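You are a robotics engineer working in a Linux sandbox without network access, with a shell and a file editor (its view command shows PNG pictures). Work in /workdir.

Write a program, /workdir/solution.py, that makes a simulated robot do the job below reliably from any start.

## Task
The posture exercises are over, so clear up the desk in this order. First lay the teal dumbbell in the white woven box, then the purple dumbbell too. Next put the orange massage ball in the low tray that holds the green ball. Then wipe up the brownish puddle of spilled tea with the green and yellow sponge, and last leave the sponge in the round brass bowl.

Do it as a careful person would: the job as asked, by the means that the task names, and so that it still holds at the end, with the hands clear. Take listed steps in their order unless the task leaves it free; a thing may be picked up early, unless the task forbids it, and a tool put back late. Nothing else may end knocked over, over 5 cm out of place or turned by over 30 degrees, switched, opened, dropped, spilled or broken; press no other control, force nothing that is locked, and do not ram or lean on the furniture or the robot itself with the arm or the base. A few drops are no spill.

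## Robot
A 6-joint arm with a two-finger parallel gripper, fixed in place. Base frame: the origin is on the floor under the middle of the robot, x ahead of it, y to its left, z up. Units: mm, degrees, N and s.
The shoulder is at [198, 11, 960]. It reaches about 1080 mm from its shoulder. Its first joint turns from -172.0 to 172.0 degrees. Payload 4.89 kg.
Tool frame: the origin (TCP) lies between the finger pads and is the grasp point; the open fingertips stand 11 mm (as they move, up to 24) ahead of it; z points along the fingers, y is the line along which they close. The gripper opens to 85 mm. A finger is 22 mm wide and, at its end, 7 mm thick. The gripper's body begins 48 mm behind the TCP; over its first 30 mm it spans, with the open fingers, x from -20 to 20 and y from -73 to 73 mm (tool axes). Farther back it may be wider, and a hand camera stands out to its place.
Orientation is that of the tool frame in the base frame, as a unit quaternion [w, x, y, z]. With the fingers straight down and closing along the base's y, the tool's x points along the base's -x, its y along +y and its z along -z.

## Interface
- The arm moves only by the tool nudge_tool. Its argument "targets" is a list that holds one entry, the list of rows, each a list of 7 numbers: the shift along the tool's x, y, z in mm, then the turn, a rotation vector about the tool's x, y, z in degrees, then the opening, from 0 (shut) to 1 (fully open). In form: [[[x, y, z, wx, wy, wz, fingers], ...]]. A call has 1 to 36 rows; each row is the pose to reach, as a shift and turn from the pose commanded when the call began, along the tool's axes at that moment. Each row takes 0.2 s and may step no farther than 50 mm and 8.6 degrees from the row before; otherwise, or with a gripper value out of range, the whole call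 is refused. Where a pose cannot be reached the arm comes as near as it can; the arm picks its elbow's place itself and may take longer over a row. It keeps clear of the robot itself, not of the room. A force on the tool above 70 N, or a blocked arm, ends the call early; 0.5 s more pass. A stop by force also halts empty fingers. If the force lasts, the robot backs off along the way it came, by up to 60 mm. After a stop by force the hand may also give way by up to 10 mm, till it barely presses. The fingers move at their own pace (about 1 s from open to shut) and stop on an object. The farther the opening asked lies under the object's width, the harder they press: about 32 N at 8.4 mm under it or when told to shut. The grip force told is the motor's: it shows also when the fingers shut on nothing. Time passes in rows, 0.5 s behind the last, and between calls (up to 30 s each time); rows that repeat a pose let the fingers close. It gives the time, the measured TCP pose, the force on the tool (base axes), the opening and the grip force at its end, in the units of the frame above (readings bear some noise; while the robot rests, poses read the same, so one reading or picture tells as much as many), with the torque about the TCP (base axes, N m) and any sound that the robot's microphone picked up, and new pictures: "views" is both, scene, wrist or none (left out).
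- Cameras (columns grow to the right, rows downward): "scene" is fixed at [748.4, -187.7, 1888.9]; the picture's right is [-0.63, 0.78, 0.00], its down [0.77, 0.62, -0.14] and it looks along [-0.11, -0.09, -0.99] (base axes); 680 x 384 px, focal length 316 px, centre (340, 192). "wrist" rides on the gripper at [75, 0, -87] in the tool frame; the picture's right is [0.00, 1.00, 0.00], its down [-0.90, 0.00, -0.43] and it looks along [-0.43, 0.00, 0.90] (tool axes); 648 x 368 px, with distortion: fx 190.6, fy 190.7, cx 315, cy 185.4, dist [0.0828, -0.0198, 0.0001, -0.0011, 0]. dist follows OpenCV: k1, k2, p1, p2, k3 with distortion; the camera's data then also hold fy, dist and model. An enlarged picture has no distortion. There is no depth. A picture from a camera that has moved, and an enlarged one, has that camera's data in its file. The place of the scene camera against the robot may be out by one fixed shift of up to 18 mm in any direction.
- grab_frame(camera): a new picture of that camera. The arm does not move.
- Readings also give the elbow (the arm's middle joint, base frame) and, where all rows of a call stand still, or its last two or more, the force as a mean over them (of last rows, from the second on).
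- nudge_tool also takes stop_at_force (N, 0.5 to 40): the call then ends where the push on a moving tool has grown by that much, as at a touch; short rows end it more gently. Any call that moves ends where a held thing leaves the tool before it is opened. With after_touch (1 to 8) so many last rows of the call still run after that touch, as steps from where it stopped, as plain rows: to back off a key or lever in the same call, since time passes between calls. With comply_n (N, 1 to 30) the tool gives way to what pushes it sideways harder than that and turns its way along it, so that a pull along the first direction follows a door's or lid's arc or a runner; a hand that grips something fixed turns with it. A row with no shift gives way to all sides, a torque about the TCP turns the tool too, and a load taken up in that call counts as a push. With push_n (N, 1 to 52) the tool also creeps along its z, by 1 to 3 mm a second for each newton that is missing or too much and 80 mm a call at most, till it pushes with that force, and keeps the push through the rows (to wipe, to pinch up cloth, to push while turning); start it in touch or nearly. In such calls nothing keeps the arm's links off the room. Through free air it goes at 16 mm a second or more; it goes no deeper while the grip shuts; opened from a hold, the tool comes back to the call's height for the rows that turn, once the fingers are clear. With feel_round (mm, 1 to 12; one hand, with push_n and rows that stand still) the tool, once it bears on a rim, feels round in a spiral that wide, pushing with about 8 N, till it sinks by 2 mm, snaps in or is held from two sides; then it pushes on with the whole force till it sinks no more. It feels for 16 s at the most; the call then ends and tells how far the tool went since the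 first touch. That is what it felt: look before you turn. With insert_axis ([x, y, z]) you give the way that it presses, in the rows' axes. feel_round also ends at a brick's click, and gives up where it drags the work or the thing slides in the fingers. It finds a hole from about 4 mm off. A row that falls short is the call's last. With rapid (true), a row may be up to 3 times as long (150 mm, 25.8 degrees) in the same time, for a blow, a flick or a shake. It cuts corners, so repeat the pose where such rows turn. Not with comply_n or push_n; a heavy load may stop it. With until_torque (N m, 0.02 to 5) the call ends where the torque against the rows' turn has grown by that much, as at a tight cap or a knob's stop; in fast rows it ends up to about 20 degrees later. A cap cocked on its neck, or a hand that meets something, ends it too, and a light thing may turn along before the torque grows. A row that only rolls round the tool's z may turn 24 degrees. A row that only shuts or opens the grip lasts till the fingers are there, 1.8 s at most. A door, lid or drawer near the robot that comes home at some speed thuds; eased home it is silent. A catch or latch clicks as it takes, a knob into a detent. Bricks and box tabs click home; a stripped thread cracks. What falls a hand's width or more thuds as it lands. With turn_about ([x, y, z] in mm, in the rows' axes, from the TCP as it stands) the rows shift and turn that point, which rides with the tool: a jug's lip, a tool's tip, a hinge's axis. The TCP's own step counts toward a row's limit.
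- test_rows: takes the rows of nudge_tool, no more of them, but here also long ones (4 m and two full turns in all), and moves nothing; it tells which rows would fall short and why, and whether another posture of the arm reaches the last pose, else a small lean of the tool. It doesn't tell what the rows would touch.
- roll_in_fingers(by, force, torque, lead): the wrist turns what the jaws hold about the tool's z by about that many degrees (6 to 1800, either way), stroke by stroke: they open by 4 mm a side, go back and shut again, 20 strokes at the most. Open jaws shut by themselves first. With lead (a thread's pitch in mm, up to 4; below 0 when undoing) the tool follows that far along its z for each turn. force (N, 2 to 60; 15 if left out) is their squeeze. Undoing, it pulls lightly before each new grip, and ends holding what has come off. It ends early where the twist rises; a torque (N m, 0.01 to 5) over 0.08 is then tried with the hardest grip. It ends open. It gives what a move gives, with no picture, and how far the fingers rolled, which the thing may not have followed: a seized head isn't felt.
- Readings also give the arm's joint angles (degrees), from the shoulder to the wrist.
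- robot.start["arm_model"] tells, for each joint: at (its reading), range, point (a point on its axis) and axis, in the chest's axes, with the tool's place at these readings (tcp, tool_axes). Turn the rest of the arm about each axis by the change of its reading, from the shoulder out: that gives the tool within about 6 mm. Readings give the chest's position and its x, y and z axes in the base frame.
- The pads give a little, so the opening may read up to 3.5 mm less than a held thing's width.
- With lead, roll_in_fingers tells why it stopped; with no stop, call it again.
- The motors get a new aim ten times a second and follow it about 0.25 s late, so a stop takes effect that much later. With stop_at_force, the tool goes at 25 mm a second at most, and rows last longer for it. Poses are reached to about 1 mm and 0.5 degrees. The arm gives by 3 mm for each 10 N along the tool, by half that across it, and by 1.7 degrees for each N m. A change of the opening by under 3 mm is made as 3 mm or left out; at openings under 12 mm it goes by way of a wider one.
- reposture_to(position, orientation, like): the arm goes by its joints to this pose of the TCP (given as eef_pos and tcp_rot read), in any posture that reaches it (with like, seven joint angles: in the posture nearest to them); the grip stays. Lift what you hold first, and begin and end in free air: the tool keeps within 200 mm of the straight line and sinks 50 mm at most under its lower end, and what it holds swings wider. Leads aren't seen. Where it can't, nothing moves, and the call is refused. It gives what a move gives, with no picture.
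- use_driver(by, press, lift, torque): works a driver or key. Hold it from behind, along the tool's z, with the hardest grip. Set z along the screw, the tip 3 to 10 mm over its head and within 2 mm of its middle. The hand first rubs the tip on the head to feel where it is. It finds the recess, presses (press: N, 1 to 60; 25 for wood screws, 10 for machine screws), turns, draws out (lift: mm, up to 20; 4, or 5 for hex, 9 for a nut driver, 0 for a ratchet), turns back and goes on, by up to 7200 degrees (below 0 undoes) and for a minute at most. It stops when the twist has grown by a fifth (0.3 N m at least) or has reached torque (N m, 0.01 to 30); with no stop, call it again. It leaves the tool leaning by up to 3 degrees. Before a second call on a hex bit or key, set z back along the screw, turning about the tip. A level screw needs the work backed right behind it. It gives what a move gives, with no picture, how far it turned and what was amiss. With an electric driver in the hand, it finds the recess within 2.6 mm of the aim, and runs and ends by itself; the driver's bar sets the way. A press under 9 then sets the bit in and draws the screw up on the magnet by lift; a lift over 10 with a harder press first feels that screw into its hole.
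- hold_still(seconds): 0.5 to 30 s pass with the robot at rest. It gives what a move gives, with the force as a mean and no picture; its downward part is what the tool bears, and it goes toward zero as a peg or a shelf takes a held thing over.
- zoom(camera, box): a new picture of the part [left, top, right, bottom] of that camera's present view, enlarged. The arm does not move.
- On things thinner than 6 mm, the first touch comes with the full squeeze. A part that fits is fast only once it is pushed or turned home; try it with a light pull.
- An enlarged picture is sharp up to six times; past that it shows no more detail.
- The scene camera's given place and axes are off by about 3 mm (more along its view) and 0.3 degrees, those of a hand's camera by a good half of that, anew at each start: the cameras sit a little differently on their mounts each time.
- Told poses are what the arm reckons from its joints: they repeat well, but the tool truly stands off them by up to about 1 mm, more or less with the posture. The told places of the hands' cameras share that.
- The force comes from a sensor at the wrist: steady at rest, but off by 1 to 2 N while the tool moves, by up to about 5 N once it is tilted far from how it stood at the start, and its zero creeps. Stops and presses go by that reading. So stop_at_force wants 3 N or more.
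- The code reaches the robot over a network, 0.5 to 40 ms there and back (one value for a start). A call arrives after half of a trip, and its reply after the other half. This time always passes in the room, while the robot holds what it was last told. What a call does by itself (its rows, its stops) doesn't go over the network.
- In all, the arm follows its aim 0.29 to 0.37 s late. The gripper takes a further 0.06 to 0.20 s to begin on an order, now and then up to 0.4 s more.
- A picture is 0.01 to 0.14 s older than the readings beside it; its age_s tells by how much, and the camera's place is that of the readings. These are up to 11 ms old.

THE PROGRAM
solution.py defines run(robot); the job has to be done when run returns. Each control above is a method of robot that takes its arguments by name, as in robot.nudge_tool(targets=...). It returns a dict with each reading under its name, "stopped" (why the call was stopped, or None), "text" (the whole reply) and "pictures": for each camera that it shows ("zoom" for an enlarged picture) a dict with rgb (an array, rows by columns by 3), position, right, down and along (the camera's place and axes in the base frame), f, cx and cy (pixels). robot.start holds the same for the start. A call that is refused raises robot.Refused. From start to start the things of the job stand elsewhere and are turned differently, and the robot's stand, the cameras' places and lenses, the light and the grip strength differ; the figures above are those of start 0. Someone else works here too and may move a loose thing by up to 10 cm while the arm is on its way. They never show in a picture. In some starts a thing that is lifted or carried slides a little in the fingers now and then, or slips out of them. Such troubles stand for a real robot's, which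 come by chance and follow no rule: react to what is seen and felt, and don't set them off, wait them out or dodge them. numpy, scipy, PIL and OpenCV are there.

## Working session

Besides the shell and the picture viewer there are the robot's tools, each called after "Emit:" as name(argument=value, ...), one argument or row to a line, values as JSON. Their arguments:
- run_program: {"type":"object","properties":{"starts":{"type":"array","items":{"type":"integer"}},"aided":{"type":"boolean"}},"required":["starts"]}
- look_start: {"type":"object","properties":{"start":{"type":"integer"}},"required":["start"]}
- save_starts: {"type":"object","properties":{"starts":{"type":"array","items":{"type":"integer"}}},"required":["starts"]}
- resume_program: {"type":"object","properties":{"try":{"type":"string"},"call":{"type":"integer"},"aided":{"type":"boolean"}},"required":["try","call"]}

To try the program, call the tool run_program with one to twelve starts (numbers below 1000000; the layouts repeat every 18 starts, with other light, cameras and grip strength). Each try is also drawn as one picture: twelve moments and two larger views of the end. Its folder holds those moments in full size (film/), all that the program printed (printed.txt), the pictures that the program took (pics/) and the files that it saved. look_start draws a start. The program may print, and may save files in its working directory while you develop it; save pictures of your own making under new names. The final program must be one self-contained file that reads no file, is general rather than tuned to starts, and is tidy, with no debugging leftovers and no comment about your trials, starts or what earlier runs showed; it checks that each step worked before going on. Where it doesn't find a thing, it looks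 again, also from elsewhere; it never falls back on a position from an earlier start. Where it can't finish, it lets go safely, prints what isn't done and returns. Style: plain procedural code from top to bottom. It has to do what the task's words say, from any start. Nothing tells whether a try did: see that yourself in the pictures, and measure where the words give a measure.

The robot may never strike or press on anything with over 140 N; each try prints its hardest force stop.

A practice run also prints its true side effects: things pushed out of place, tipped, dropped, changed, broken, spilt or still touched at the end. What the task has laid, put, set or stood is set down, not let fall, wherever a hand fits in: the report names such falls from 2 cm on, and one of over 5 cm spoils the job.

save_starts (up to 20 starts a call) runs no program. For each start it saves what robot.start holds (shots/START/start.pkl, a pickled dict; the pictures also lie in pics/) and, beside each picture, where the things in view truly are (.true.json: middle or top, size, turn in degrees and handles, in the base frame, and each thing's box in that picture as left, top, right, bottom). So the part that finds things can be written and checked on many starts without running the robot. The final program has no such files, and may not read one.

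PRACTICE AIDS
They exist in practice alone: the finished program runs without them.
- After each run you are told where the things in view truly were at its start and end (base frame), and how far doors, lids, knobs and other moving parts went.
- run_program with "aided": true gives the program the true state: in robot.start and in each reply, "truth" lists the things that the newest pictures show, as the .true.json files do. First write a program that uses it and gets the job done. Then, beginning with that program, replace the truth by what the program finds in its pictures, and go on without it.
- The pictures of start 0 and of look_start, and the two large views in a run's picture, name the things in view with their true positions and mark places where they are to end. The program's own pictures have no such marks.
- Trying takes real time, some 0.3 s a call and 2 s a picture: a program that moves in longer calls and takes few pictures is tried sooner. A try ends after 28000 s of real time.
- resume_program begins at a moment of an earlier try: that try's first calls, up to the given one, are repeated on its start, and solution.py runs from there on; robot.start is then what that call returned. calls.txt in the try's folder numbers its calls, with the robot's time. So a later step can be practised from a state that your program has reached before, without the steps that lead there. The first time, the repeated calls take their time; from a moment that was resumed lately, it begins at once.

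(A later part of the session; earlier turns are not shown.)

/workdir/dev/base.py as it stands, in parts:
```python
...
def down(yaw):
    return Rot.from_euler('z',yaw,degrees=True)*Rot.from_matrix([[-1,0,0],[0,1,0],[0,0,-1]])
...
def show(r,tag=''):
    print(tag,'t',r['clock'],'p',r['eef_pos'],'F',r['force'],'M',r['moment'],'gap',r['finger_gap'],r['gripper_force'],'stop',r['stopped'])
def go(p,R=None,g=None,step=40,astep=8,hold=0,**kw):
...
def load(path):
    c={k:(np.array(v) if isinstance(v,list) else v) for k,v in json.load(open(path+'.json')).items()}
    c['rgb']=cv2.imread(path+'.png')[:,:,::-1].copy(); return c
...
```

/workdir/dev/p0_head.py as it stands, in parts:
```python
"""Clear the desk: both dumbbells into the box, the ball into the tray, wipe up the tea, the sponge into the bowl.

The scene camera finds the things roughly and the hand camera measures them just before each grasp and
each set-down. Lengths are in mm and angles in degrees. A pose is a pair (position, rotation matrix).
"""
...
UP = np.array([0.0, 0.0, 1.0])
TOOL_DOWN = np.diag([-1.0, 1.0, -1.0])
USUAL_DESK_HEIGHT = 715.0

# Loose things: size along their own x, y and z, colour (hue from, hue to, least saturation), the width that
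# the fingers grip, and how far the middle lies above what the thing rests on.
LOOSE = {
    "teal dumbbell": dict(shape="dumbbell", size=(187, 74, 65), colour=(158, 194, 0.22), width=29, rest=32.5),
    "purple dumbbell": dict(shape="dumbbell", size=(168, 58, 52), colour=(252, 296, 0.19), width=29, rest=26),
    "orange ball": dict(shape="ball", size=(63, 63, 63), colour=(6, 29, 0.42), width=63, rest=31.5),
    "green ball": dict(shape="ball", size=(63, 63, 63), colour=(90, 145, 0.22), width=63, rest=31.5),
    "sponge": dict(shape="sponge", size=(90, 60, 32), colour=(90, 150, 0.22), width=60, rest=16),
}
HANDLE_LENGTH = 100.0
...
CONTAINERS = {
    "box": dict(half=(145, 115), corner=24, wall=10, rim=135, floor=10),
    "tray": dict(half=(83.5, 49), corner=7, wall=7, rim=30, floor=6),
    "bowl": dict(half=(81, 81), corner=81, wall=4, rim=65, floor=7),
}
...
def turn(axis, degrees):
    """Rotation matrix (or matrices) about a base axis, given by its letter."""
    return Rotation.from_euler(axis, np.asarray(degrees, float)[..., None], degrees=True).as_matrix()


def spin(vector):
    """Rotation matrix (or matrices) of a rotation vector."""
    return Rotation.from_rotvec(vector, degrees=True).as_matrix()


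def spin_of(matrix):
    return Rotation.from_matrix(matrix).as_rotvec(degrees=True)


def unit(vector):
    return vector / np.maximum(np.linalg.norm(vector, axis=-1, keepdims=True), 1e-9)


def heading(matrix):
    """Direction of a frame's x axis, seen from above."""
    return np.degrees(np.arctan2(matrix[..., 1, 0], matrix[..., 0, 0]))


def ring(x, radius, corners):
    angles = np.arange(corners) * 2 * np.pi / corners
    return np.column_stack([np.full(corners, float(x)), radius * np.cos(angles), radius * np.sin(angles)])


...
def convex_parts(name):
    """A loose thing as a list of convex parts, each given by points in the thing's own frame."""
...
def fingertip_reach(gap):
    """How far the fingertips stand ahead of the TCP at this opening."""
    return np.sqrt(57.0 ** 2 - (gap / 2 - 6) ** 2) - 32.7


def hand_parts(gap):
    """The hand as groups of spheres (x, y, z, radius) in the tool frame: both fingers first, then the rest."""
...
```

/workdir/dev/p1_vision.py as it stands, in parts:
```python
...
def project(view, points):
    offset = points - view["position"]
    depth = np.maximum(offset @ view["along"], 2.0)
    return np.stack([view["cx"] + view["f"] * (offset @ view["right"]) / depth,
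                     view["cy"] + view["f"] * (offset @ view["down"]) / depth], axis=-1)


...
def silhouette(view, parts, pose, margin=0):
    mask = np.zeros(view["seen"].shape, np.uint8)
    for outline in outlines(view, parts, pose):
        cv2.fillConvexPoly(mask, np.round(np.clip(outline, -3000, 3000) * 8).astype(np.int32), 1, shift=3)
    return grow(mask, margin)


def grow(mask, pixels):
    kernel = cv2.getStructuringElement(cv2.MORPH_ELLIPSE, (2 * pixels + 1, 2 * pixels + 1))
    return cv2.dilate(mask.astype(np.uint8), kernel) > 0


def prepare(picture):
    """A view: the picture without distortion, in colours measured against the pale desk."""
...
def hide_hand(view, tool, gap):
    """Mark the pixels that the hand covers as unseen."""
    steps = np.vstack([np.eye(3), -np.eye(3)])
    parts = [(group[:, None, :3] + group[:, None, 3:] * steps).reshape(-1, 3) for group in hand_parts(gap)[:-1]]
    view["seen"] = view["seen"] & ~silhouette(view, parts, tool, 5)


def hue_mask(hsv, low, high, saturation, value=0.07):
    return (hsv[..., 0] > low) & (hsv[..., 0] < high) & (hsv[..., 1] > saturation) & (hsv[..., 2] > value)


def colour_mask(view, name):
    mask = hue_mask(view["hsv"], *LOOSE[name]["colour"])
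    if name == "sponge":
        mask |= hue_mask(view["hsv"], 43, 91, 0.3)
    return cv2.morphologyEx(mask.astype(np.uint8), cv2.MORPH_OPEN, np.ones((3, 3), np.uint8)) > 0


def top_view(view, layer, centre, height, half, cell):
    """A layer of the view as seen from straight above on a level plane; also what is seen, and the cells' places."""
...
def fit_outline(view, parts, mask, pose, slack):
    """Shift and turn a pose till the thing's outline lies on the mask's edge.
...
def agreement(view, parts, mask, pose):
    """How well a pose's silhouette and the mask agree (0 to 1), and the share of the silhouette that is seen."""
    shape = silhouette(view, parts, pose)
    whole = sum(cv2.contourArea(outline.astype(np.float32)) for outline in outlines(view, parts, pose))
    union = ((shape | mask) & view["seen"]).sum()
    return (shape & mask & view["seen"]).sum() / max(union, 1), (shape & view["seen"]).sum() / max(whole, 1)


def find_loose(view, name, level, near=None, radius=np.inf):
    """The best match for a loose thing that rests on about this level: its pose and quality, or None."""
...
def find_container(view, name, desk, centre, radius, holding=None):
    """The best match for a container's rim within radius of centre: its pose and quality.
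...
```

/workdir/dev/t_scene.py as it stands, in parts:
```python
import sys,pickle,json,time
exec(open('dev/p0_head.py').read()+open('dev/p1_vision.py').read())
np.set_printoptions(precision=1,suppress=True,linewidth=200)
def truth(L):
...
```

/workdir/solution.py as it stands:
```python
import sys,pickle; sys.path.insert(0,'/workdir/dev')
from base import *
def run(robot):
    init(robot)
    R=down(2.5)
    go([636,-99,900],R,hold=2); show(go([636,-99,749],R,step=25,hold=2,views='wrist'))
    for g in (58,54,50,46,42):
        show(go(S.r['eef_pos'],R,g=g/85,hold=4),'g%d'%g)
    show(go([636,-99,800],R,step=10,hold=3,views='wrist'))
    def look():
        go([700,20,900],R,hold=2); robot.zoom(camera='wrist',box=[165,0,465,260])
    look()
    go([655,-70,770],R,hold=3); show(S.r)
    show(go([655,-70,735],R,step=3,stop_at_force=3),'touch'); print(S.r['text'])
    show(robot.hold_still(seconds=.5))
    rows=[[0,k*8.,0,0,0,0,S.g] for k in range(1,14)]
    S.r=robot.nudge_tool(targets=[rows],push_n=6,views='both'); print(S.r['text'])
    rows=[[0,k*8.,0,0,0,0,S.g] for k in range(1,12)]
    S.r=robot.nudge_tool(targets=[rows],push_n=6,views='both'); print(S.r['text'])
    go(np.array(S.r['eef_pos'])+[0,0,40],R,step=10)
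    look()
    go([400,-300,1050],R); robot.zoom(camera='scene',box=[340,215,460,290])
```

```bash
cd /workdir; python3 - <<'E'
s=open('dev/p0_head.py').read()
s=s.replace('''    return Rotation.from_euler(axis, np.asarray(degrees, float)[..., None], degrees=True).as_matrix()''','''    return spin(np.multiply.outer(degrees, np.eye(3)["xyz".index(axis)]))''')
open('dev/p0_head.py','w').write(s)
E
python3 dev/t_scene.py 0 38
```

```text
0 [11.4 -2.3] teal 0.81 1/0|purp 0.86 3/-1|oran 0.76 2|gree 0.85 |spon 0.86 2/1|box 0.62 6/0|bowl 0.89 3|tray 0.67 4/-0| 1.2s
1 [-5.6 -9.1] teal 0.90 2/-0|purp 0.91 3/-0|oran 0.84 1|gree 0.88 |spon 0.96 1/0|box 0.72 6/-0|bowl 0.83 4|tray 0.58 3/0| 1.1s
2 [-12.   -0.9] teal 0.82 0/0|purp 0.84 1/-0|oran 0.76 3|gree 0.89 |spon 0.81 1/1|box 0.76 3/-0|bowl 0.90 3|tray 0.59 3/0| 1.1s
3 [4.8 2.7] teal 0.83 0/0|purp 0.87 1/0|oran 0.80 2|gree 0.88 |spon 0.89 0/-0|box 0.73 5/0|bowl 0.77 5|tray 0.64 4/0| 1.1s
4 [ 6.7 -4.5] teal 0.87 1/-1|purp 0.87 0/-1|oran 0.77 3|gree 0.92 |spon 0.90 2/1|box 0.68 1/-0|bowl 0.76 2|tray 0.57 2/-0| 1.1s
5 [-6.1 -0.3] teal 0.79 1/0|purp 0.79 2/-0|oran 0.72 1|gree 0.86 |spon 0.82 2/-2|box 0.75 5/-0|bowl 0.76 2|tray 0.75 | 1.2s
6 [ 4.  -9.7] teal 0.86 1/-1|purp 0.89 0/-1|oran 0.83 1|gree 0.89 |spon 0.89 0/0|box 0.72 2/0|bowl 0.80 0|tray 0.49 1/0| 1.2s
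7 [-11.   -3.5] teal 0.85 1/1|purp 0.87 2/-0|oran 0.79 0|gree 0.88 |spon 0.86 1/0|box 0.69 4/-0|bowl 0.77 3|tray 0.64 3/-0| 1.1s
8 [3.7 2.6] teal 0.82 0/-0|purp 0.88 1/-0|oran 0.78 2|gree 0.90 |spon 0.86 1/-0|box 0.67 3/-0|bowl 0.76 3|tray 0.61 3/-0| 1.1s
9 [ 6.8 -5.5] teal 0.80 0/1|purp 0.82 1/0|oran 0.74 2|gree 0.89 |spon 0.86 1/-1|box 0.73 6/0|bowl 0.75 5|tray 0.66 4/0| 1.1s
10 [-6.   3.7] teal 0.82 1/1|purp 0.85 2/0|oran 0.74 1|gree 0.93 |spon 0.85 2/2|box 0.60 8/1|bowl 0.84 2|tray 0.73 3/-0| 1.1s
11 [-7.1  5. ] teal 0.84 2/0|purp 0.88 3/0|oran 0.78 0|gree 0.86 |spon 0.86 1/1|box 0.76 5/0|bowl 0.76 3|tray 0.59 3/1| 1.1s
12 [-2.5  2.2] teal 0.86 0/-0|purp 0.89 1/-0|oran 0.81 1|gree 0.88 |spon 0.93 1/1|box 0.72 3/-0|bowl 0.82 1|tray 0.62 2/-0| 1.0s
13 [11.4 -0.9] teal 0.85 1/-1|purp 0.88 1/-0|oran 0.81 2|gree 0.85 |spon 0.90 1/0|box 0.80 5/0|bowl 0.79 3|tray 0.64 3/0| 1.1s
14 [15.3 -8. ] teal 0.88 0/0|purp 0.90 1/-0|oran 0.81 3|gree 0.88 |spon 0.91 1/0|box 0.75 4/0|bowl 0.78 2|tray 0.58 2/1| 1.0s
15 [1.6 3.9] teal 0.90 0/0|purp 0.89 1/-0|oran 0.84 2|gree 0.95 |spon 0.91 1/-0|box 0.69 1/-0|bowl 0.81 2|tray 0.59 2/-0| 1.1s
16 [-2.3 -3.9] teal 0.80 1/0|purp 0.84 0/-0|oran 0.79 2|gree 0.92 |spon 0.90 1/-1|box 0.82 2/0|bowl 0.79 0|tray 0.52 3/-0| 1.1s
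17 [9.4 0.6] teal 0.88 1/1|purp 0.90 3/1|oran 0.81 3|gree 0.90 |spon 0.96 0/1|box 0.77 4/0|bowl 0.76 6|tray 0.77 2/0| 1.1s
18 [ -7.5 -11.7] teal 0.86 2/0|purp 0.91 3/-1|oran 0.84 1|gree 0.90 |spon 0.93 2/1|box 0.68 5/0|bowl 0.89 2|tray 0.55 2/0| 1.1s
19 [ 9.9 -2.8] teal 0.80 0/-0|purp 0.84 1/-0|oran 0.71 2|gree 0.84 |spon 0.79 0/-2|box 0.61 2/0|bowl 0.80 2|tray 0.39 3/1| 1.1s
20 [ 4.9 -3. ] teal 0.85 1/-0|purp 0.89 2/-0|oran 0.80 1|gree 0.92 |spon 0.87 1/1|box 0.65 3/0|bowl 0.83 1|tray 0.70 2/0| 1.1s
21 [-6.9  1.7] teal 0.89 0/0|purp 0.88 0/-0|oran 0.79 1|gree 0.90 |spon 0.92 1/0|box 0.78 5/-0|bowl 0.84 3|tray 0.57 2/0| 1.0s
22 [-0.8 -2.3] teal 0.82 0/-0|purp 0.85 1/-0|oran 0.76 2|gree 0.90 |spon 0.93 2/-1|box 0.72 4/0|bowl 0.80 3|tray 0.70 2/0| 1.0s
23 [ 4.2 10. ] teal 0.87 1/0|purp 0.90 1/-0|oran 0.78 2|gree 0.89 |spon 0.91 2/-0|box 0.79 3/-0|bowl 0.66 1|tray 0.65 2/1| 1.1s
24 [-7.5  5.2] teal 0.86 1/-0|purp 0.90 2/-0|oran 0.79 2|gree 0.88 |spon 0.91 3/1|box 0.67 2/-0|bowl 0.77 3|tray 0.71 1/-0| 1.1s
25 [-3.5  5.1] teal 0.79 1/1|purp 0.82 1/-0|oran 0.78 2|gree 0.89 |spon 0.83 2/-1|box 0.71 3/0|bowl 0.72 6|tray 0.60 3/-1| 1.1s
26 [ 2.3 13.9] teal 0.82 1/-0|purp 0.84 0/-1|oran 0.77 2|gree 0.89 |spon 0.85 1/1|box 0.77 1/0|bowl 0.69 1|tray 0.56 3/0| 1.1s
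27 [ 8.5 11. ] teal 0.87 0/0|purp 0.88 1/-0|oran 0.79 1|gree 0.87 |spon 0.92 1/-0|box 0.80 5/-0|bowl 0.81 1|tray 0.58 2/0| 1.1s
28 [8.2 6.3] teal 0.79 0/-0|purp 0.81 1/-1|oran 0.75 2|gree 0.87 |spon 0.84 2/1|box 0.71 5/0|bowl 0.89 5|tray 0.65 3/-0| 1.1s
29 [5.6 5.7] teal 0.87 1/-0|purp 0.92 3/0|oran 0.81 1|gree 0.93 |spon 0.93 2/0|box 0.65 4/-0|bowl 0.80 2|tray 0.71 2/0| 1.1s
30 [ 3.7 -3.8] teal 0.79 3/-1|purp 0.82 4/-1|oran 0.73 1|gree 0.88 |spon 0.77 0/-3|box 0.51 6/0|bowl 0.79 2|tray 0.57 3/0| 1.1s
31 [-3.7 -5.6] teal 0.79 0/-1|purp 0.83 1/-0|oran 0.77 2|gree 0.88 |spon 0.85 1/1|box 0.72 4/0|bowl 0.81 4|tray 0.75 3/0| 1.1s
32 [-4.7  3.9] teal 0.87 0/0|purp 0.89 1/-0|oran 0.80 2|gree 0.91 |spon 0.95 2/-1|box 0.75 4/0|bowl 0.84 3|tray 0.73 1/0| 1.1s
33 [ 4.2 -7. ] teal 0.79 1/-0|purp 0.80 1/-1|oran 0.72 1|gree 0.82 |spon 0.81 1/-1|box 0.69 5/-0|bowl 0.72 5|tray 0.55 2/0| 1.1s
34 [-9.1 -3.8] teal 0.78 1/1|purp 0.83 2/-0|oran 0.73 2|gree 0.86 |spon 0.85 0/-0|box 0.77 4/-0|bowl 0.88 3|tray 0.62 4/0| 1.1s
35 [11.   0.7] teal 0.82 3/0|purp 0.85 2/0|oran 0.78 3|gree 0.86 |spon 0.85 2/1|box 0.74 3/1|bowl 0.74 1|tray 0.46 1/0| 1.1s
36 [0.5 6.5] teal 0.88 0/0|purp 0.90 1/-0|oran 0.82 2|gree 0.91 |spon 0.92 1/1|box 0.75 3/0|bowl 0.80 4|tray 0.59 2/1| 1.1s
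37 [ 9.4 -2.9] teal 0.83 1/-0|purp 0.85 2/-1|oran 0.77 2|gree 0.90 |spon 0.94 2/-0|box 0.70 4/-0|bowl 0.80 2|tray 0.45 3/0| 1.1s
```

```bash
cd /workdir; cat > dev/t_pud.py <<'E'
import sys,pickle,json,time
sys.path.insert(0,'dev')
from t_scene import *
rows=[]
for s in range(0,38):
    v=prepare(pickle.load(open(f'shots/{s}/start.pkl','rb'))['pictures']['scene'])
    rgb,seen,places=top_view(v,v['rgb'],np.array([750,-250]),715,650,2.5)
    hsv=cv2.cvtColor(rgb,cv2.COLOR_RGB2HSV)
    m=hue_mask(hsv,25,60,.13,.55)&seen
    n,L,st,mid=cv2.connectedComponentsWithStats(m.astype('u1'))
    desk=(hsv[...,1]<.13)&(hsv[...,2]>.65)
    for k in range(1,n):
        a=st[k,4]*6.25
        if a<600 or a>40000: continue
        b=L==k; core=~grow(~b,2)
        if not core.any(): continue
        r=grow(b,6)&~grow(b,2)
        rows.append((s,*places[b].mean(0),a,*np.median(hsv[core],0),hsv[core][:,2].std(),desk[r].mean(),core.sum()/b.sum()))
R=np.array(rows); np.set_printoptions(precision=2,suppress=True)
pud=(R[:,1]<760)&(R[:,1]>540)&(R[:,2]>-60)&(R[:,2]<200)&(R[:,8]>.7)
print(pud.sum(),len(set(R[pud,0]))); print(np.percentile(R[pud],[0,10,50,90,100],axis=0))
O=R[~pud]; print(len(O)); print(O[(O[:,8]>.55)&(O[:,7]<.1)][:40])
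E
python3 dev/t_pud.py
```

```text
38 38
[[   0.    597.97   33.28 4550.     40.06    0.22    0.65    0.01    0.88    0.72]
 [   3.7   610.28   40.88 4971.88   41.18    0.25    0.73    0.01    1.      0.73]
 [  18.5   663.52   94.43 5478.12   42.76    0.27    0.88    0.01    1.      0.74]
 [  33.3   718.3   118.81 5956.25   43.93    0.29    0.93    0.02    1.      0.75]
 [  37.    724.77  148.79 6475.     44.75    0.3     0.96    0.05    1.      0.75]]
287
[[    0.    1227.44  -717.7   4300.      46.22     0.51     1.       0.07     1.       0.53]
 [    0.    1009.63  -525.33  5387.5     35.31     0.43     0.87     0.08     0.9      0.72]
 [    0.    1393.84  -252.93   618.75    48.15     0.59     1.04     0.06     0.92     0.53]
 [    0.    1169.79    46.07  3531.25    32.62     0.42     0.8      0.08     0.61     0.62]
 [    1.    1291.37    83.08 32881.25    33.36     0.41     0.9      0.08     0.75     0.91]
 [    2.    1264.81  -803.34  1793.75    40.28     0.15     0.93     0.02     0.57     0.13]
 [    2.    1208.44  -658.03  4375.      45.69     0.53     1.02     0.06     1.       0.54]
 [    2.     995.4   -458.51  5562.5     35.42     0.44     0.88     0.08     1.       0.76]
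 [    3.    1227.94  -657.25  4431.25    45.63     0.55     0.97     0.06     1.       0.54]
 [    3.    1013.44  -460.93  5993.75    34.74     0.45     0.82     0.09     1.       0.75]
 [    4.    1221.55  -631.25  4262.5     46.41     0.55     1.02     0.07     0.96     0.52]
 [    4.     998.95  -437.05  5931.25    36.05     0.43     0.88     0.1      0.81     0.72]
 [    5.     932.88  -450.31  4168.75    34.32     0.47     0.88     0.06     1.       0.73]
 [    5.     453.54   -48.03  6300.      28.95     0.15     0.66     0.03     0.57     0.65]
 [    5.     589.25   -70.41  1193.75    44.91     0.25     0.72     0.04     0.63     0.14]
 [    5.     848.27   -34.49   668.75    37.66     0.15     0.74     0.       0.94     0.01]
 [    6.    1173.3   -693.91  4637.5     45.76     0.53     1.02     0.07     1.       0.56]
 [    6.    1356.56  -249.38  2256.25    46.9      0.64     1.02     0.07     0.88     0.65]
 [    6.    1136.16    92.46  7656.25    33.33     0.41     0.84     0.06     0.55     0.74]
 [    7.    1206.46  -673.85  4800.      45.54     0.51     0.95     0.07     0.96     0.58]
 [    7.     988.54  -482.8   6325.      36.11     0.43     0.83     0.1      0.79     0.73]
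 [    7.     511.97  -234.14  2050.      37.2      0.15     0.67     0.03     0.6      0.42]
 [    7.    1383.38  -220.9   1718.75    46.44     0.65     0.98     0.07     0.63     0.7 ]
 [    8.    1220.75  -671.95  4943.75    44.27     0.47     0.95     0.06     1.       0.59]
 [    8.    1003.34  -481.35  6693.75    34.82     0.43     0.81     0.1      0.76     0.76]
 [    8.    1392.13  -226.64   837.5     46.19     0.57     0.95     0.08     0.7      0.59]
 [    9.    1230.4   -662.44  4543.75    46.46     0.53     0.98     0.06     1.       0.55]
 [    9.    1014.58  -464.3   5862.5     35.41     0.46     0.86     0.07     1.       0.77]
 [    9.     705.38   295.73  9250.      29.       0.14     0.64     0.03     0.7      0.56]
 [   10.    1211.5   -709.02  3925.      47.67     0.5      1.       0.04     1.       0.49]
 [   10.     990.1   -515.71  5212.5     35.91     0.42     0.9      0.08     0.97     0.75]
 [   11.    1217.01  -655.01  4293.75    45.44     0.54     1.       0.05     1.       0.53]
 [   11.    1005.22  -459.07  6075.      34.56     0.44     0.85     0.09     1.       0.74]
 [   11.    1171.95   135.79 12718.75    32.6      0.42     0.83     0.09     0.6      0.81]
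 [   12.    1040.62  -467.79  4900.      36.36     0.44     0.89     0.09     0.98     0.74]
 [   12.    1250.53   161.28 21925.      33.93     0.42     0.84     0.08     0.59     0.87]
 [   13.    1236.18  -715.92  4212.5     45.29     0.56     1.01     0.06     1.       0.52]
 [   13.    1026.38  -517.59  6150.      34.94     0.45     0.85     0.09     1.       0.72]
 [   13.     390.45  -472.71   981.25    33.13     0.15     0.63     0.02     0.64     0.17]
 [   13.    1220.83    93.4  21937.5     32.29     0.42     0.82     0.08     0.57     0.85]]
```

```bash
cd /workdir; cat >> dev/p1_vision.py <<'E'

# ---------------------------------------------------------------- finding the tea

def bare_desk(hsv):
    return (hsv[..., 1] < 0.13) & (hsv[..., 2] > 0.55)


def tan_patches(view, desk, centre, half, cell):
    """Each tan patch on the desk's plane: its cells' places, and how unlike tea it looks (0 is just like tea)."""
    rgb, seen, places = top_view(view, view["rgb"], centre, desk, half, cell)
    hsv = cv2.cvtColor(rgb, cv2.COLOR_RGB2HSV)
    count, labels, stats, _ = cv2.connectedComponentsWithStats((hue_mask(hsv, 25, 60, 0.13, 0.45) & seen).astype(np.uint8))
    pale, patches = bare_desk(hsv), []
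    for label in range(1, count):
        if not 6 < stats[label, cv2.CC_STAT_AREA] * cell ** 2 < 40000:
            continue
        patch = labels == label
        core = ~grow(~patch, round(5 / cell))
        hue, saturation, value = hsv[core if core.any() else patch].T
        surround = grow(patch, round(15 / cell)) & ~grow(patch, round(5 / cell)) & seen
        pale_share = pale[surround].sum() / max(surround.sum(), 1)
        signs = [(np.median(hue) - 42) / 5, (np.median(saturation) - 0.27) / 0.07, value.std() / 0.05,
                 (1 - pale_share) / 0.15, max(0.7 - core.sum() / patch.sum(), 0) / 0.15]
        patches.append(dict(points=places[patch], area=patch.sum() * cell ** 2, pale_share=pale_share,
                            oddness=np.linalg.norm(signs)))
    return patches


def find_puddle(view, desk, centre, half):
    """The places that the puddle covers, or None."""
    patches = [patch for patch in tan_patches(view, desk, centre, half, 2.5)
               if patch["area"] > 800 and patch["oddness"] < 2.8]
    return min(patches, key=lambda patch: patch["oddness"])["points"] if patches else None


def desk_room(view, desk, centre):
    """A map round centre of how far each place is from the desk's edge or from anything that stands on it."""
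    cell = 2.5
    rgb, seen, places = top_view(view, view["rgb"], centre, desk, 300, cell)
    hsv = cv2.cvtColor(rgb, cv2.COLOR_RGB2HSV)
    free = (bare_desk(hsv) & (hsv[..., 2] > 0.72) | hue_mask(hsv, 33, 150, 0.1, 0.2) & (hsv[..., 0] > 60)
            | hue_mask(hsv, 33, 61, 0.08, 0.7)) & seen
    free = cv2.morphologyEx(free.astype(np.uint8), cv2.MORPH_CLOSE, np.ones((7, 7), np.uint8))
    return dict(room=cv2.distanceTransform(free, cv2.DIST_L2, 5) * cell, corner=places[0, 0], cell=cell)


def room_at(room_map, points):
    cells = np.round((points[..., :2] - room_map["corner"]) / room_map["cell"]).astype(int)
    cells = np.clip(cells, 0, len(room_map["room"]) - 1)
    return room_map["room"][cells[..., 1], cells[..., 0]]

E
cat > dev/p2_plan.py <<'E'

# ---------------------------------------------------------------- reach and clearance

def arm_geometry(start):
    """The lengths that decide what the arm can reach, from the robot's model of itself."""
    model = start["arm_model"]
    points, axes = np.array(model["point"]), np.array(model["axis"])

    def link(a, b):
        offset = points[b] - points[a]
        return np.linalg.norm(offset - axes[1] * (offset @ axes[1]))

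    return dict(base=points[0] + start["chest position"], stretch=link(1, 3) + link(3, 4) - 8,
                sideways=(points[6] - points[0]) @ axes[1], wrist=(points[6] - points[4]) @ axes[5],
                tool=(model["tcp"] - points[5]) @ axes[6])


def posture(job, position, rotation):
    """For tool poses: the reach to spare, and the angles of the first and the last joint."""
    arm = job["arm"]
    fingers = rotation[..., 2]
    wrist = position - arm["tool"] * fingers - arm["base"]
    radius = np.maximum(np.hypot(wrist[..., 0], wrist[..., 1]), abs(arm["sideways"]) + 1)
    first = np.arctan2(wrist[..., 1], wrist[..., 0]) - np.arcsin(arm["sideways"] / radius)
    across = np.stack([-np.sin(first), np.cos(first), 0 * first], axis=-1)
    outward = unit(np.cross(fingers, across))
    stretch = np.linalg.norm(wrist - arm["wrist"] * outward - arm["sideways"] * across, axis=-1)
    last = np.arctan2((outward * rotation[..., 1]).sum(axis=-1), -(outward * rotation[..., 0]).sum(axis=-1))
    return arm["stretch"] - stretch, np.degrees(first), np.degrees(last)


def outward_at(job, position):
    return unit((position - job["arm"]["base"]) * [1, 1, 0])


def within_reach(job, position, rotation):
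    """The position, drawn toward the robot as far as is needed to reach it."""
    for _ in range(4):
        spare = posture(job, position, rotation)[0]
        position = position + outward_at(job, position) * np.minimum(spare, 0)[..., None]
    return position


def solid_distance(*excesses):
    """Signed distance to a solid, from how far points lie beyond it in mutually square directions."""
    excess = np.stack(excesses, axis=-1)
    return np.linalg.norm(np.maximum(excess, 0), axis=-1) + np.minimum(excess.max(axis=-1), 0)


def rim_offset(name, local):
    """How far points (in a container's frame) lie outside its rim's middle line, seen from above."""
    spec = CONTAINERS[name]
    beyond = np.abs(local[..., :2]) - spec["half"] + spec["corner"]
    return solid_distance(beyond[..., 0], beyond[..., 1]) - spec["corner"]


def distance_to(name, pose, points):
    local = (points - pose[0]) @ pose[1]
    if name in CONTAINERS:
        spec = CONTAINERS[name]
        return solid_distance(np.abs(rim_offset(name, local)) - spec["wall"] / 2, local[..., 2] - spec["rim"])
    spec = LOOSE[name]
    half = np.array(spec["size"]) / 2
    if spec["shape"] == "ball":
        return np.linalg.norm(local, axis=-1) - half[0]
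    if spec["shape"] == "sponge":
        return solid_distance(*np.moveaxis(np.abs(local) - half, -1, 0))
    along, off_axis = np.abs(local[..., 0]), np.hypot(local[..., 1], local[..., 2])
    head = solid_distance(np.maximum(along - half[0], HANDLE_LENGTH / 2 - along), off_axis - half[1])
    return np.minimum(head, solid_distance(along - half[0], off_axis - spec["width"] / 2))


def body_spheres(name):
    """A loose thing's surface as spheres (x, y, z, radius) in its own frame."""
    length, width, _ = LOOSE[name]["size"]
    if LOOSE[name]["shape"] == "ball":
        return np.array([[0, 0, 0, length / 2]])
    if LOOSE[name]["shape"] == "sponge":
        points = convex_parts(name)[0][::4]
    else:
        stations = np.linspace(HANDLE_LENGTH / 2, length / 2, 3)
        points = np.vstack([ring(side * x, width / 2, 6) for x in stations for side in (-1, 1)])
    return np.column_stack([points, np.zeros(len(points))])


def placed(spheres, position, rotation):
    return position[..., None, :] + spheres[:, :3] @ np.swapaxes(rotation, -1, -2)


def clearances(job, spheres, position, rotation, ignore=()):
    """For each known thing, the least gap between it and the spheres at each of the poses."""
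    centres = placed(spheres, position, rotation)
    return [(distance_to(name, pose, centres) - spheres[:, 3]).min(axis=-1) for name, pose in job["things"].items()
            if name not in ignore and np.linalg.norm(position[..., :2] - pose[0][:2], axis=-1).min() < 400]


def crowding(gaps):
    """A cost that grows as gaps get narrow, and steeply once they close."""
    return sum((np.maximum(14 - gap, 0) / 3) ** 2 + 10 * np.maximum(3 - gap, 0) for gap in gaps)


def hand_cost(job, gap, position, rotation, floor, ignore=()):
    """Crowding of the hand by the things, by the floor under it and by low clutter; endless out of reach."""
    parts = hand_parts(gap)
    spheres = np.vstack(parts)
    heights = placed(spheres, position, rotation)[..., 2] - spheres[:, 3]
    gaps = clearances(job, spheres, position, rotation, ignore)
    gaps.append(2 * (heights.min(axis=-1) - floor))
    gaps.append(heights[..., -len(parts[-1]):].min(axis=-1) - job["desk"] - 30)
    spare, _, last = posture(job, position, rotation)
    return crowding(gaps) + np.where((spare < 0) | (np.abs(last) > 165), np.inf, 0)


def container_of(job, position):
    for name in CONTAINERS:
        if name in job["things"]:
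            centre, rotation = job["things"][name]
            if rim_offset(name, (position - centre) @ rotation) < -8:
                return name
    return None


def level_at(job, position):
    container = container_of(job, position)
    return job["desk"] + (CONTAINERS[container]["floor"] if container else 0)


def lean_of(rotation):
    return np.degrees(np.arccos(np.clip(-rotation[..., 2, 2], -1, 1)))


def detour(job, position, rotation):
    """A small cost for the way from the present pose, so that a plan is kept unless another is clearly better."""
    here = tool_pose(job)
    alike = (np.einsum("...ij,ij->...", rotation, here[1]) - 1) / 2
    away = np.linalg.norm(position[..., :2] - here[0][:2], axis=-1)
    return 0.003 * np.degrees(np.arccos(np.clip(alike, -1, 1))) + 0.01 * np.minimum(away, 100)


# ---------------------------------------------------------------- planning

def release_gap(name):
    return {"dumbbell": 46, "ball": 75, "sponge": 72}[LOOSE[name]["shape"]]


def closed_gap(name):
    return SPONGE_SQUEEZE if name == "sponge" else LOOSE[name]["width"]


def hover_lift(container):
    """How far above its resting place a thing hovers before it is lowered."""
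    spec = CONTAINERS[container]
    return max(spec["rim"] - spec["floor"] + 28, 95)


def resting_spots(job, name, container):
    """Poses in which a thing could be laid in a container, and their costs; some lean outward to gain reach."""
    centre, axes = job["things"][container]
    shape = LOOSE[name]["shape"]
    yaws, leans = np.arange(0, 360, 15), (0, 8, 16, 24, 32, 40)
    if container == "box":
        offsets, leans = itertools.product(np.arange(-70, 71, 10), np.arange(-48, 49, 8)), (0, 8, 16)
    elif container == "tray":
        offsets = itertools.product(np.arange(-48, 49, 4), (-8, 0, 8))
    else:
        offsets = itertools.product((-14, -7, 0, 7, 14), repeat=2)
    grid = np.array([(*offset, yaw, lean) for offset in offsets for yaw in yaws for lean in leans], float)
    position = centre + grid[:, :2] @ axes[:, :2].T
    tilt = np.cross(outward_at(job, position), UP) * grid[:, 3:]
    rotation = spin(tilt) @ axes @ turn("z", grid[:, 2])
    spheres = body_spheres(name)
    lowest = (placed(spheres, 0 * position, rotation)[..., 2] - spheres[:, 3]).min(axis=1)
    position[:, 2] = job["desk"] + CONTAINERS[container]["floor"] - lowest
    cost = grid[:, 3] * {"dumbbell": 0.6, "ball": 0.03, "sponge": 0.3}[shape]
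    cost = cost + crowding(clearances(job, spheres, position, rotation, ignore=[name]))
    if container == "bowl":
        cost = cost + 0.01 * (grid[:, :2] ** 2).sum(axis=1)
    if shape == "dumbbell" and not any(container_of(job, job["things"][other][0]) == container
                                       for other in LOOSE if other != name and other in job["things"]):
        # The first dumbbell lies square and to one side, to leave room for the second.
        aside = np.abs(((position - centre) * rotation[:, :, 1]).sum(axis=1))
        cost = cost + 0.3 * np.maximum(50 - aside, 0) + np.where(grid[:, 2] % 90 == 0, 0, 20)
    keep = np.flatnonzero(cost < cost.min() + 30)
    return position[keep], rotation[keep], cost[keep]


def plan_set_down(job, name, container, spots, grasp):
    """The best tool pose for laying down a thing; grasp is the tool's pose in the thing's frame."""
    position, rotation = spots[0] + spots[1] @ grasp[0], spots[1] @ grasp[1]
    lift = hover_lift(container)
    spare, _, last = posture(job, position, rotation)
    spare = np.minimum(spare, posture(job, position + lift * UP, rotation)[0])
    cost = spots[2] + 0.002 * np.abs(last) + 0.05 * np.maximum(15 - spare, 0) + detour(job, position, rotation)
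    most_lean = 32 if container == "box" else 46
    usable = np.flatnonzero((spare > 0) & (np.abs(last) < 165) & (lean_of(rotation) < most_lean))
    best = (np.inf, None)
    floor = job["desk"] + CONTAINERS[container]["floor"]
    usable = usable[np.argsort(cost[usable])]
    for batch in np.split(usable, np.arange(100, len(usable), 100)):
        if not len(batch) or cost[batch[0]] >= best[0]:
            break
        here, axes = position[batch], rotation[batch]
        back = here - RELEASE_BACK_OFF * axes[..., 2]
        stages = [(closed_gap(name), here), (closed_gap(name), here + 40 * UP), (release_gap(name), here),
                  (release_gap(name), back), (release_gap(name), back + 45 * UP)]
        total = cost[batch] + np.max([hand_cost(job, gap, at, axes, floor, [name]) for gap, at in stages], axis=0)
        if total.min() < best[0]:
            best = (total.min(), (here[total.argmin()], axes[total.argmin()]))
    return best


def grasp_choices(name):
    """Tool poses in the thing's own frame, each with the opening to come with and a cost."""
    shape = LOOSE[name]["shape"]
    steps = (0, -10, 10, -20, 20, -28, 28)
    options = {"dumbbell": ((0, 180), steps, steps, (6, 10, 13), (46, 58)),
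               "ball": (range(0, 360, 15), (0, -15, 15, -30, 30), (0, -15, 15, -30, 30), (0, 5), (85,)),
               "sponge": ((0, 180), steps + (-35, 35), (0,), (0,), (85,))}[shape]
    yaw, pitch, roll, back, gap = np.array(list(itertools.product(*options)), float).T
    rotation = turn("z", yaw) @ turn("x", roll) @ turn("y", pitch) @ TOOL_DOWN
    position = -back[:, None] * rotation[..., 2]
    if shape == "sponge":
        # Only its upper part is pinched, so that the fingertips stay off the desk while wiping.
        pinch = 4 + 6 * np.abs(np.sin(np.radians(pitch)))
        position = pinch[:, None] * UP - (fingertip_reach(SPONGE_SQUEEZE) - 8) * rotation[..., 2]
    cost = 0.05 * np.abs(pitch) + 0.06 * np.abs(roll) + 0.2 * (back - back.min())
    return position, rotation, gap, cost


def plan_grasp(job, name, container):
    """The grasp that has room both here and in the container: the tool's pose and the opening, or None."""
    centre, axes = job["things"][name]
    local_position, local_rotation, gaps, cost = grasp_choices(name)
    position, rotation = centre + local_position @ axes.T, axes @ local_rotation
    floor = level_at(job, centre)
    for gap in np.unique(gaps):
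        pick = gaps == gap
        here, tool = position[pick], rotation[pick]
        stages = [hand_cost(job, gap, here - back * tool[..., 2], tool, floor) for back in (0, 20, 45, 75, APPROACH)]
        stages += [hand_cost(job, closed_gap(name), here + rise * UP, tool, floor, [name]) for rise in (0, 30, 60)]
        cost[pick] += np.max(stages, axis=0)
    cost += 0.002 * np.abs(posture(job, position, rotation)[2])
    cost += detour(job, position - APPROACH * rotation[..., 2], rotation)
    spots = None if LOOSE[name]["shape"] == "ball" else resting_spots(job, name, container)
    least = 0 if spots is None else spots[2].min()
    best = (np.inf, None)
    for index in np.argsort(cost)[:150]:
        if cost[index] + least >= best[0] or cost[index] > HOPELESS:
            break
        total = cost[index]
        if spots is not None:
            grasp = (local_position[index], local_rotation[index])
            total += min(plan_set_down(job, name, container, spots, grasp)[0], HOPELESS)
        if total < best[0]:
            best = (total, ((position[index], rotation[index]), gaps[index]))
    return best[1]


def plan_strokes(job, wet, last_direction):
    """Side-by-side strokes over the wet places: the sponge's rotation, the direction, and the strokes' ends."""
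    grasp = job["grasp"]
    spheres = body_spheres("sponge")
    best = (np.inf, None)
    for direction, side in itertools.product(range(0, 360, 15), (-90, 90)):
        axes = turn("z", direction)
        along, across = (wet @ axes[:2, :2]).T
        lanes = max(1, int(np.ceil(np.ptp(across) / LANE_WIDTH)))
        strokes = []
        for middle in across.min() + np.ptp(across) * (np.arange(lanes) + 0.5) / lanes:
            covered = along[np.abs(across - middle) < 50]
            if len(covered):
                strokes.append([axes @ [end, middle, job["desk"] + LOOSE["sponge"]["rest"]]
                                for end in (covered.min() - 22, covered.max() + 20)])
        strokes = np.array(strokes)
        path = np.concatenate([np.linspace(*stroke, 6) for stroke in strokes])
        rotation = np.broadcast_to(turn("z", direction + side), (len(path), 3, 3))
        tool = (path + rotation @ grasp[0], rotation @ grasp[1])
        cost = (hand_cost(job, SPONGE_SQUEEZE, *tool, job["desk"] - 20, ["sponge"])
                + crowding(clearances(job, spheres, path, rotation, ["sponge"])) + detour(job, *tool)).max()
        cost += 0.5 * len(strokes)
        if job["room"] is not None:
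            # The sponge pushes some tea ahead of it, so a stroke must not end toward the desk's edge.
            cost += 0.2 * np.maximum(85 - room_at(job["room"], strokes[:, 1] + 15 * axes[:, 0]), 0).max()
            cost += 0.2 * np.maximum(45 - room_at(job["room"], strokes[:, 0]), 0).max()
        if last_direction is not None:
            cost += 1.5 * abs(np.cos(np.radians(direction - last_direction)))
        if cost < best[0]:
            best = (cost, (rotation[0], direction, strokes))
    return best[1]

E
cat > dev/p3_move.py <<'E'

# ---------------------------------------------------------------- moving

def tool_pose(job):
    w, x, y, z = job["reading"]["tcp_rot"]
    return np.array(job["reading"]["eef_pos"], float), Rotation.from_quat([x, y, z, w]).as_matrix()


def held_pose(job):
    position, rotation = tool_pose(job)
    axes = rotation @ job["grasp"][1].T
    return position - axes @ job["grasp"][0], axes


def grasp_of(tool, thing):
    """The tool's pose in the thing's frame."""
    return (tool[0] - thing[0]) @ thing[1], thing[1].T @ tool[1]


def grip_is_full(job):
    reading = job["reading"]
    if job["held"] == "sponge":
        return reading["gripper_force"] > 1.5
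    return -7 < reading["finger_gap"] - LOOSE[job["held"]]["width"] < 5


def send(job, rows, **options):
    """Run rows; tells whether a touch that was asked for ended them. Any other stop is a setback."""
    reading = job["reading"] = job["robot"].nudge_tool(
        targets=[[[*map(float, row), job["opening"] / FULL_GAP] for row in rows]], **options)
    touched = bool(reading["stopped"]) and "as much as was asked" in reading["stopped"]
    if reading["stopped"] and not touched:
        raise RuntimeError(reading["stopped"])
    if job["held"] and not grip_is_full(job):
        raise RuntimeError(f"the {job['held']} is no longer between the fingers")
    return touched


def set_fingers(job, gap):
    job["opening"] = float(gap)
    send(job, np.zeros((5, 6)))


def rest(job, seconds):
    job["reading"] = job["robot"].hold_still(seconds=seconds)


def yaw_and_lean(job, pose):
    """A tool's rotation as a turn about the vertical, counted as the wrist has to wind, and a lean before it."""
    x, y, z, w = Rotation.from_matrix(pose[1] @ TOOL_DOWN).as_quat()
    _, first, last = posture(job, *pose)
    yaw = 2 * np.degrees(np.arctan2(z, w))
    yaw += 360 * np.round((first - last - yaw) / 360)
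    return yaw, spin_of(turn("z", -yaw) @ pose[1] @ TOOL_DOWN)


def path_between(job, start, end, shares):
    (yaw, lean), (end_yaw, end_lean) = yaw_and_lean(job, start), yaw_and_lean(job, end)
    rotation = turn("z", yaw + (end_yaw - yaw) * shares) @ spin(lean + np.outer(shares, end_lean - lean)) @ TOOL_DOWN
    return within_reach(job, start[0] + np.outer(shares, end[0] - start[0]), rotation), rotation


def glide(job, end, step=40.0, eased=True, **options):
    """Move in a straight line, by at most step a row; tells whether a touch ended the move."""
    start = tool_pose(job)
    position, rotation = path_between(job, start, end, np.linspace(0, 1, 41))
    fastest = max(np.linalg.norm(np.diff(position, axis=0), axis=1).max() / step,
                  np.linalg.norm(spin_of(np.swapaxes(rotation[:-1], 1, 2) @ rotation[1:]), axis=1).max() / 8)
    count = max(1, int(np.ceil(40 * fastest * (1.5 if eased else 1))))
    shares = np.arange(1, count + 1) / count
    if eased:
        shares = np.append(shares ** 2 * (3 - 2 * shares), 1)
    position, rotation = path_between(job, start, end, shares)
    turned = np.abs(yaw_and_lean(job, end)[0] - yaw_and_lean(job, start)[0])
    for batch in np.array_split(np.arange(len(shares)), max(-(-len(shares) // 36), 3 if turned > 150 else 1)):
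        rows = np.hstack([(position[batch] - start[0]) @ start[1], spin_of(start[1].T @ rotation[batch])])
        if send(job, rows, **options):
            return True
        start = position[batch[-1]], rotation[batch[-1]]
    return False


def shift(job, offset, step=25.0, **options):
    position, rotation = tool_pose(job)
    return glide(job, (position + offset, rotation), step, **options)


def is_at(job, pose, distance, angle):
    position, rotation = tool_pose(job)
    return np.linalg.norm(pose[0] - position) < distance and np.linalg.norm(spin_of(rotation.T @ pose[1])) < angle


def travel(job, end):
    """Go to a pose in free air: up, across at the lowest height that clears everything, and down."""
    start = tool_pose(job)
    spheres = np.vstack(hand_parts(max(job["opening"], job["reading"]["finger_gap"])))
    if job["held"]:
        load = body_spheres(job["held"])
        spheres = np.vstack([spheres, np.column_stack([(load[:, :3] - job["grasp"][0]) @ job["grasp"][1], load[:, 3]])])

    def room_along(a, b):
        position, rotation = path_between(job, a, b, np.linspace(0, 1, 40))
        over_clutter = placed(spheres, position, rotation)[..., 2] - spheres[:, 3] - job["desk"] - CLUTTER_HEIGHT
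        return min(np.min(gap) for gap in clearances(job, spheres, position, rotation, [job["held"]]) + [over_clutter])

    wanted = min(20, room_along(end, end) - 3)
    if not is_at(job, end, 25, 10) and room_along(start, end) < wanted:
        for height in max(start[0][2], end[0][2]) + np.arange(0, 200, 15):
            over_start, over_end = ((np.append(pose[0][:2], height), pose[1]) for pose in (start, end))
            if room_along(over_start, over_end) >= wanted:
                break
        for corner in (over_start, over_end):
            if not is_at(job, corner, 3, 2):
                glide(job, corner)
    if not is_at(job, end, 1.5, 0.7):
        glide(job, end)


def facing_outward(job, position):
    """The straight-down tool rotation at which the hand camera looks away from the robot."""
    return turn("z", posture(job, position, TOOL_DOWN)[1]) @ TOOL_DOWN


def park(job):
    """Bring the hand where the arm hides nothing of the desk from the scene camera."""
    position = job["arm"]["base"] + [270, -300, 90]
    travel(job, (position, facing_outward(job, position)))

E
cat > dev/p4_task.py <<'E'

# ---------------------------------------------------------------- looking

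def scene_view(job, around=None, half=0.0):
    """A view from the scene camera, corrected for its shift; enlarged if around is given."""
    if around is None:
        picture = job["robot"].grab_frame(camera="scene")["pictures"]["scene"]
    else:
        whole = job["scene"]
        rows, columns = whole["seen"].shape
        size = half * whole["f"] / ((around - whole["position"]) @ whole["along"])
        u, v = np.clip(project(whole, around), size, [columns - size, rows - size])
        box = [int(max(u - size, 0)), int(max(v - size, 0)), int(u + size), int(v + size)]
        picture = job["robot"].zoom(camera="scene", box=box)["pictures"]["zoom"]
    view = prepare(picture)
    view["position"] += job["scene_shift"]
    return view


def wrist_view(job):
    view = prepare(job["robot"].grab_frame(camera="wrist")["pictures"]["wrist"])
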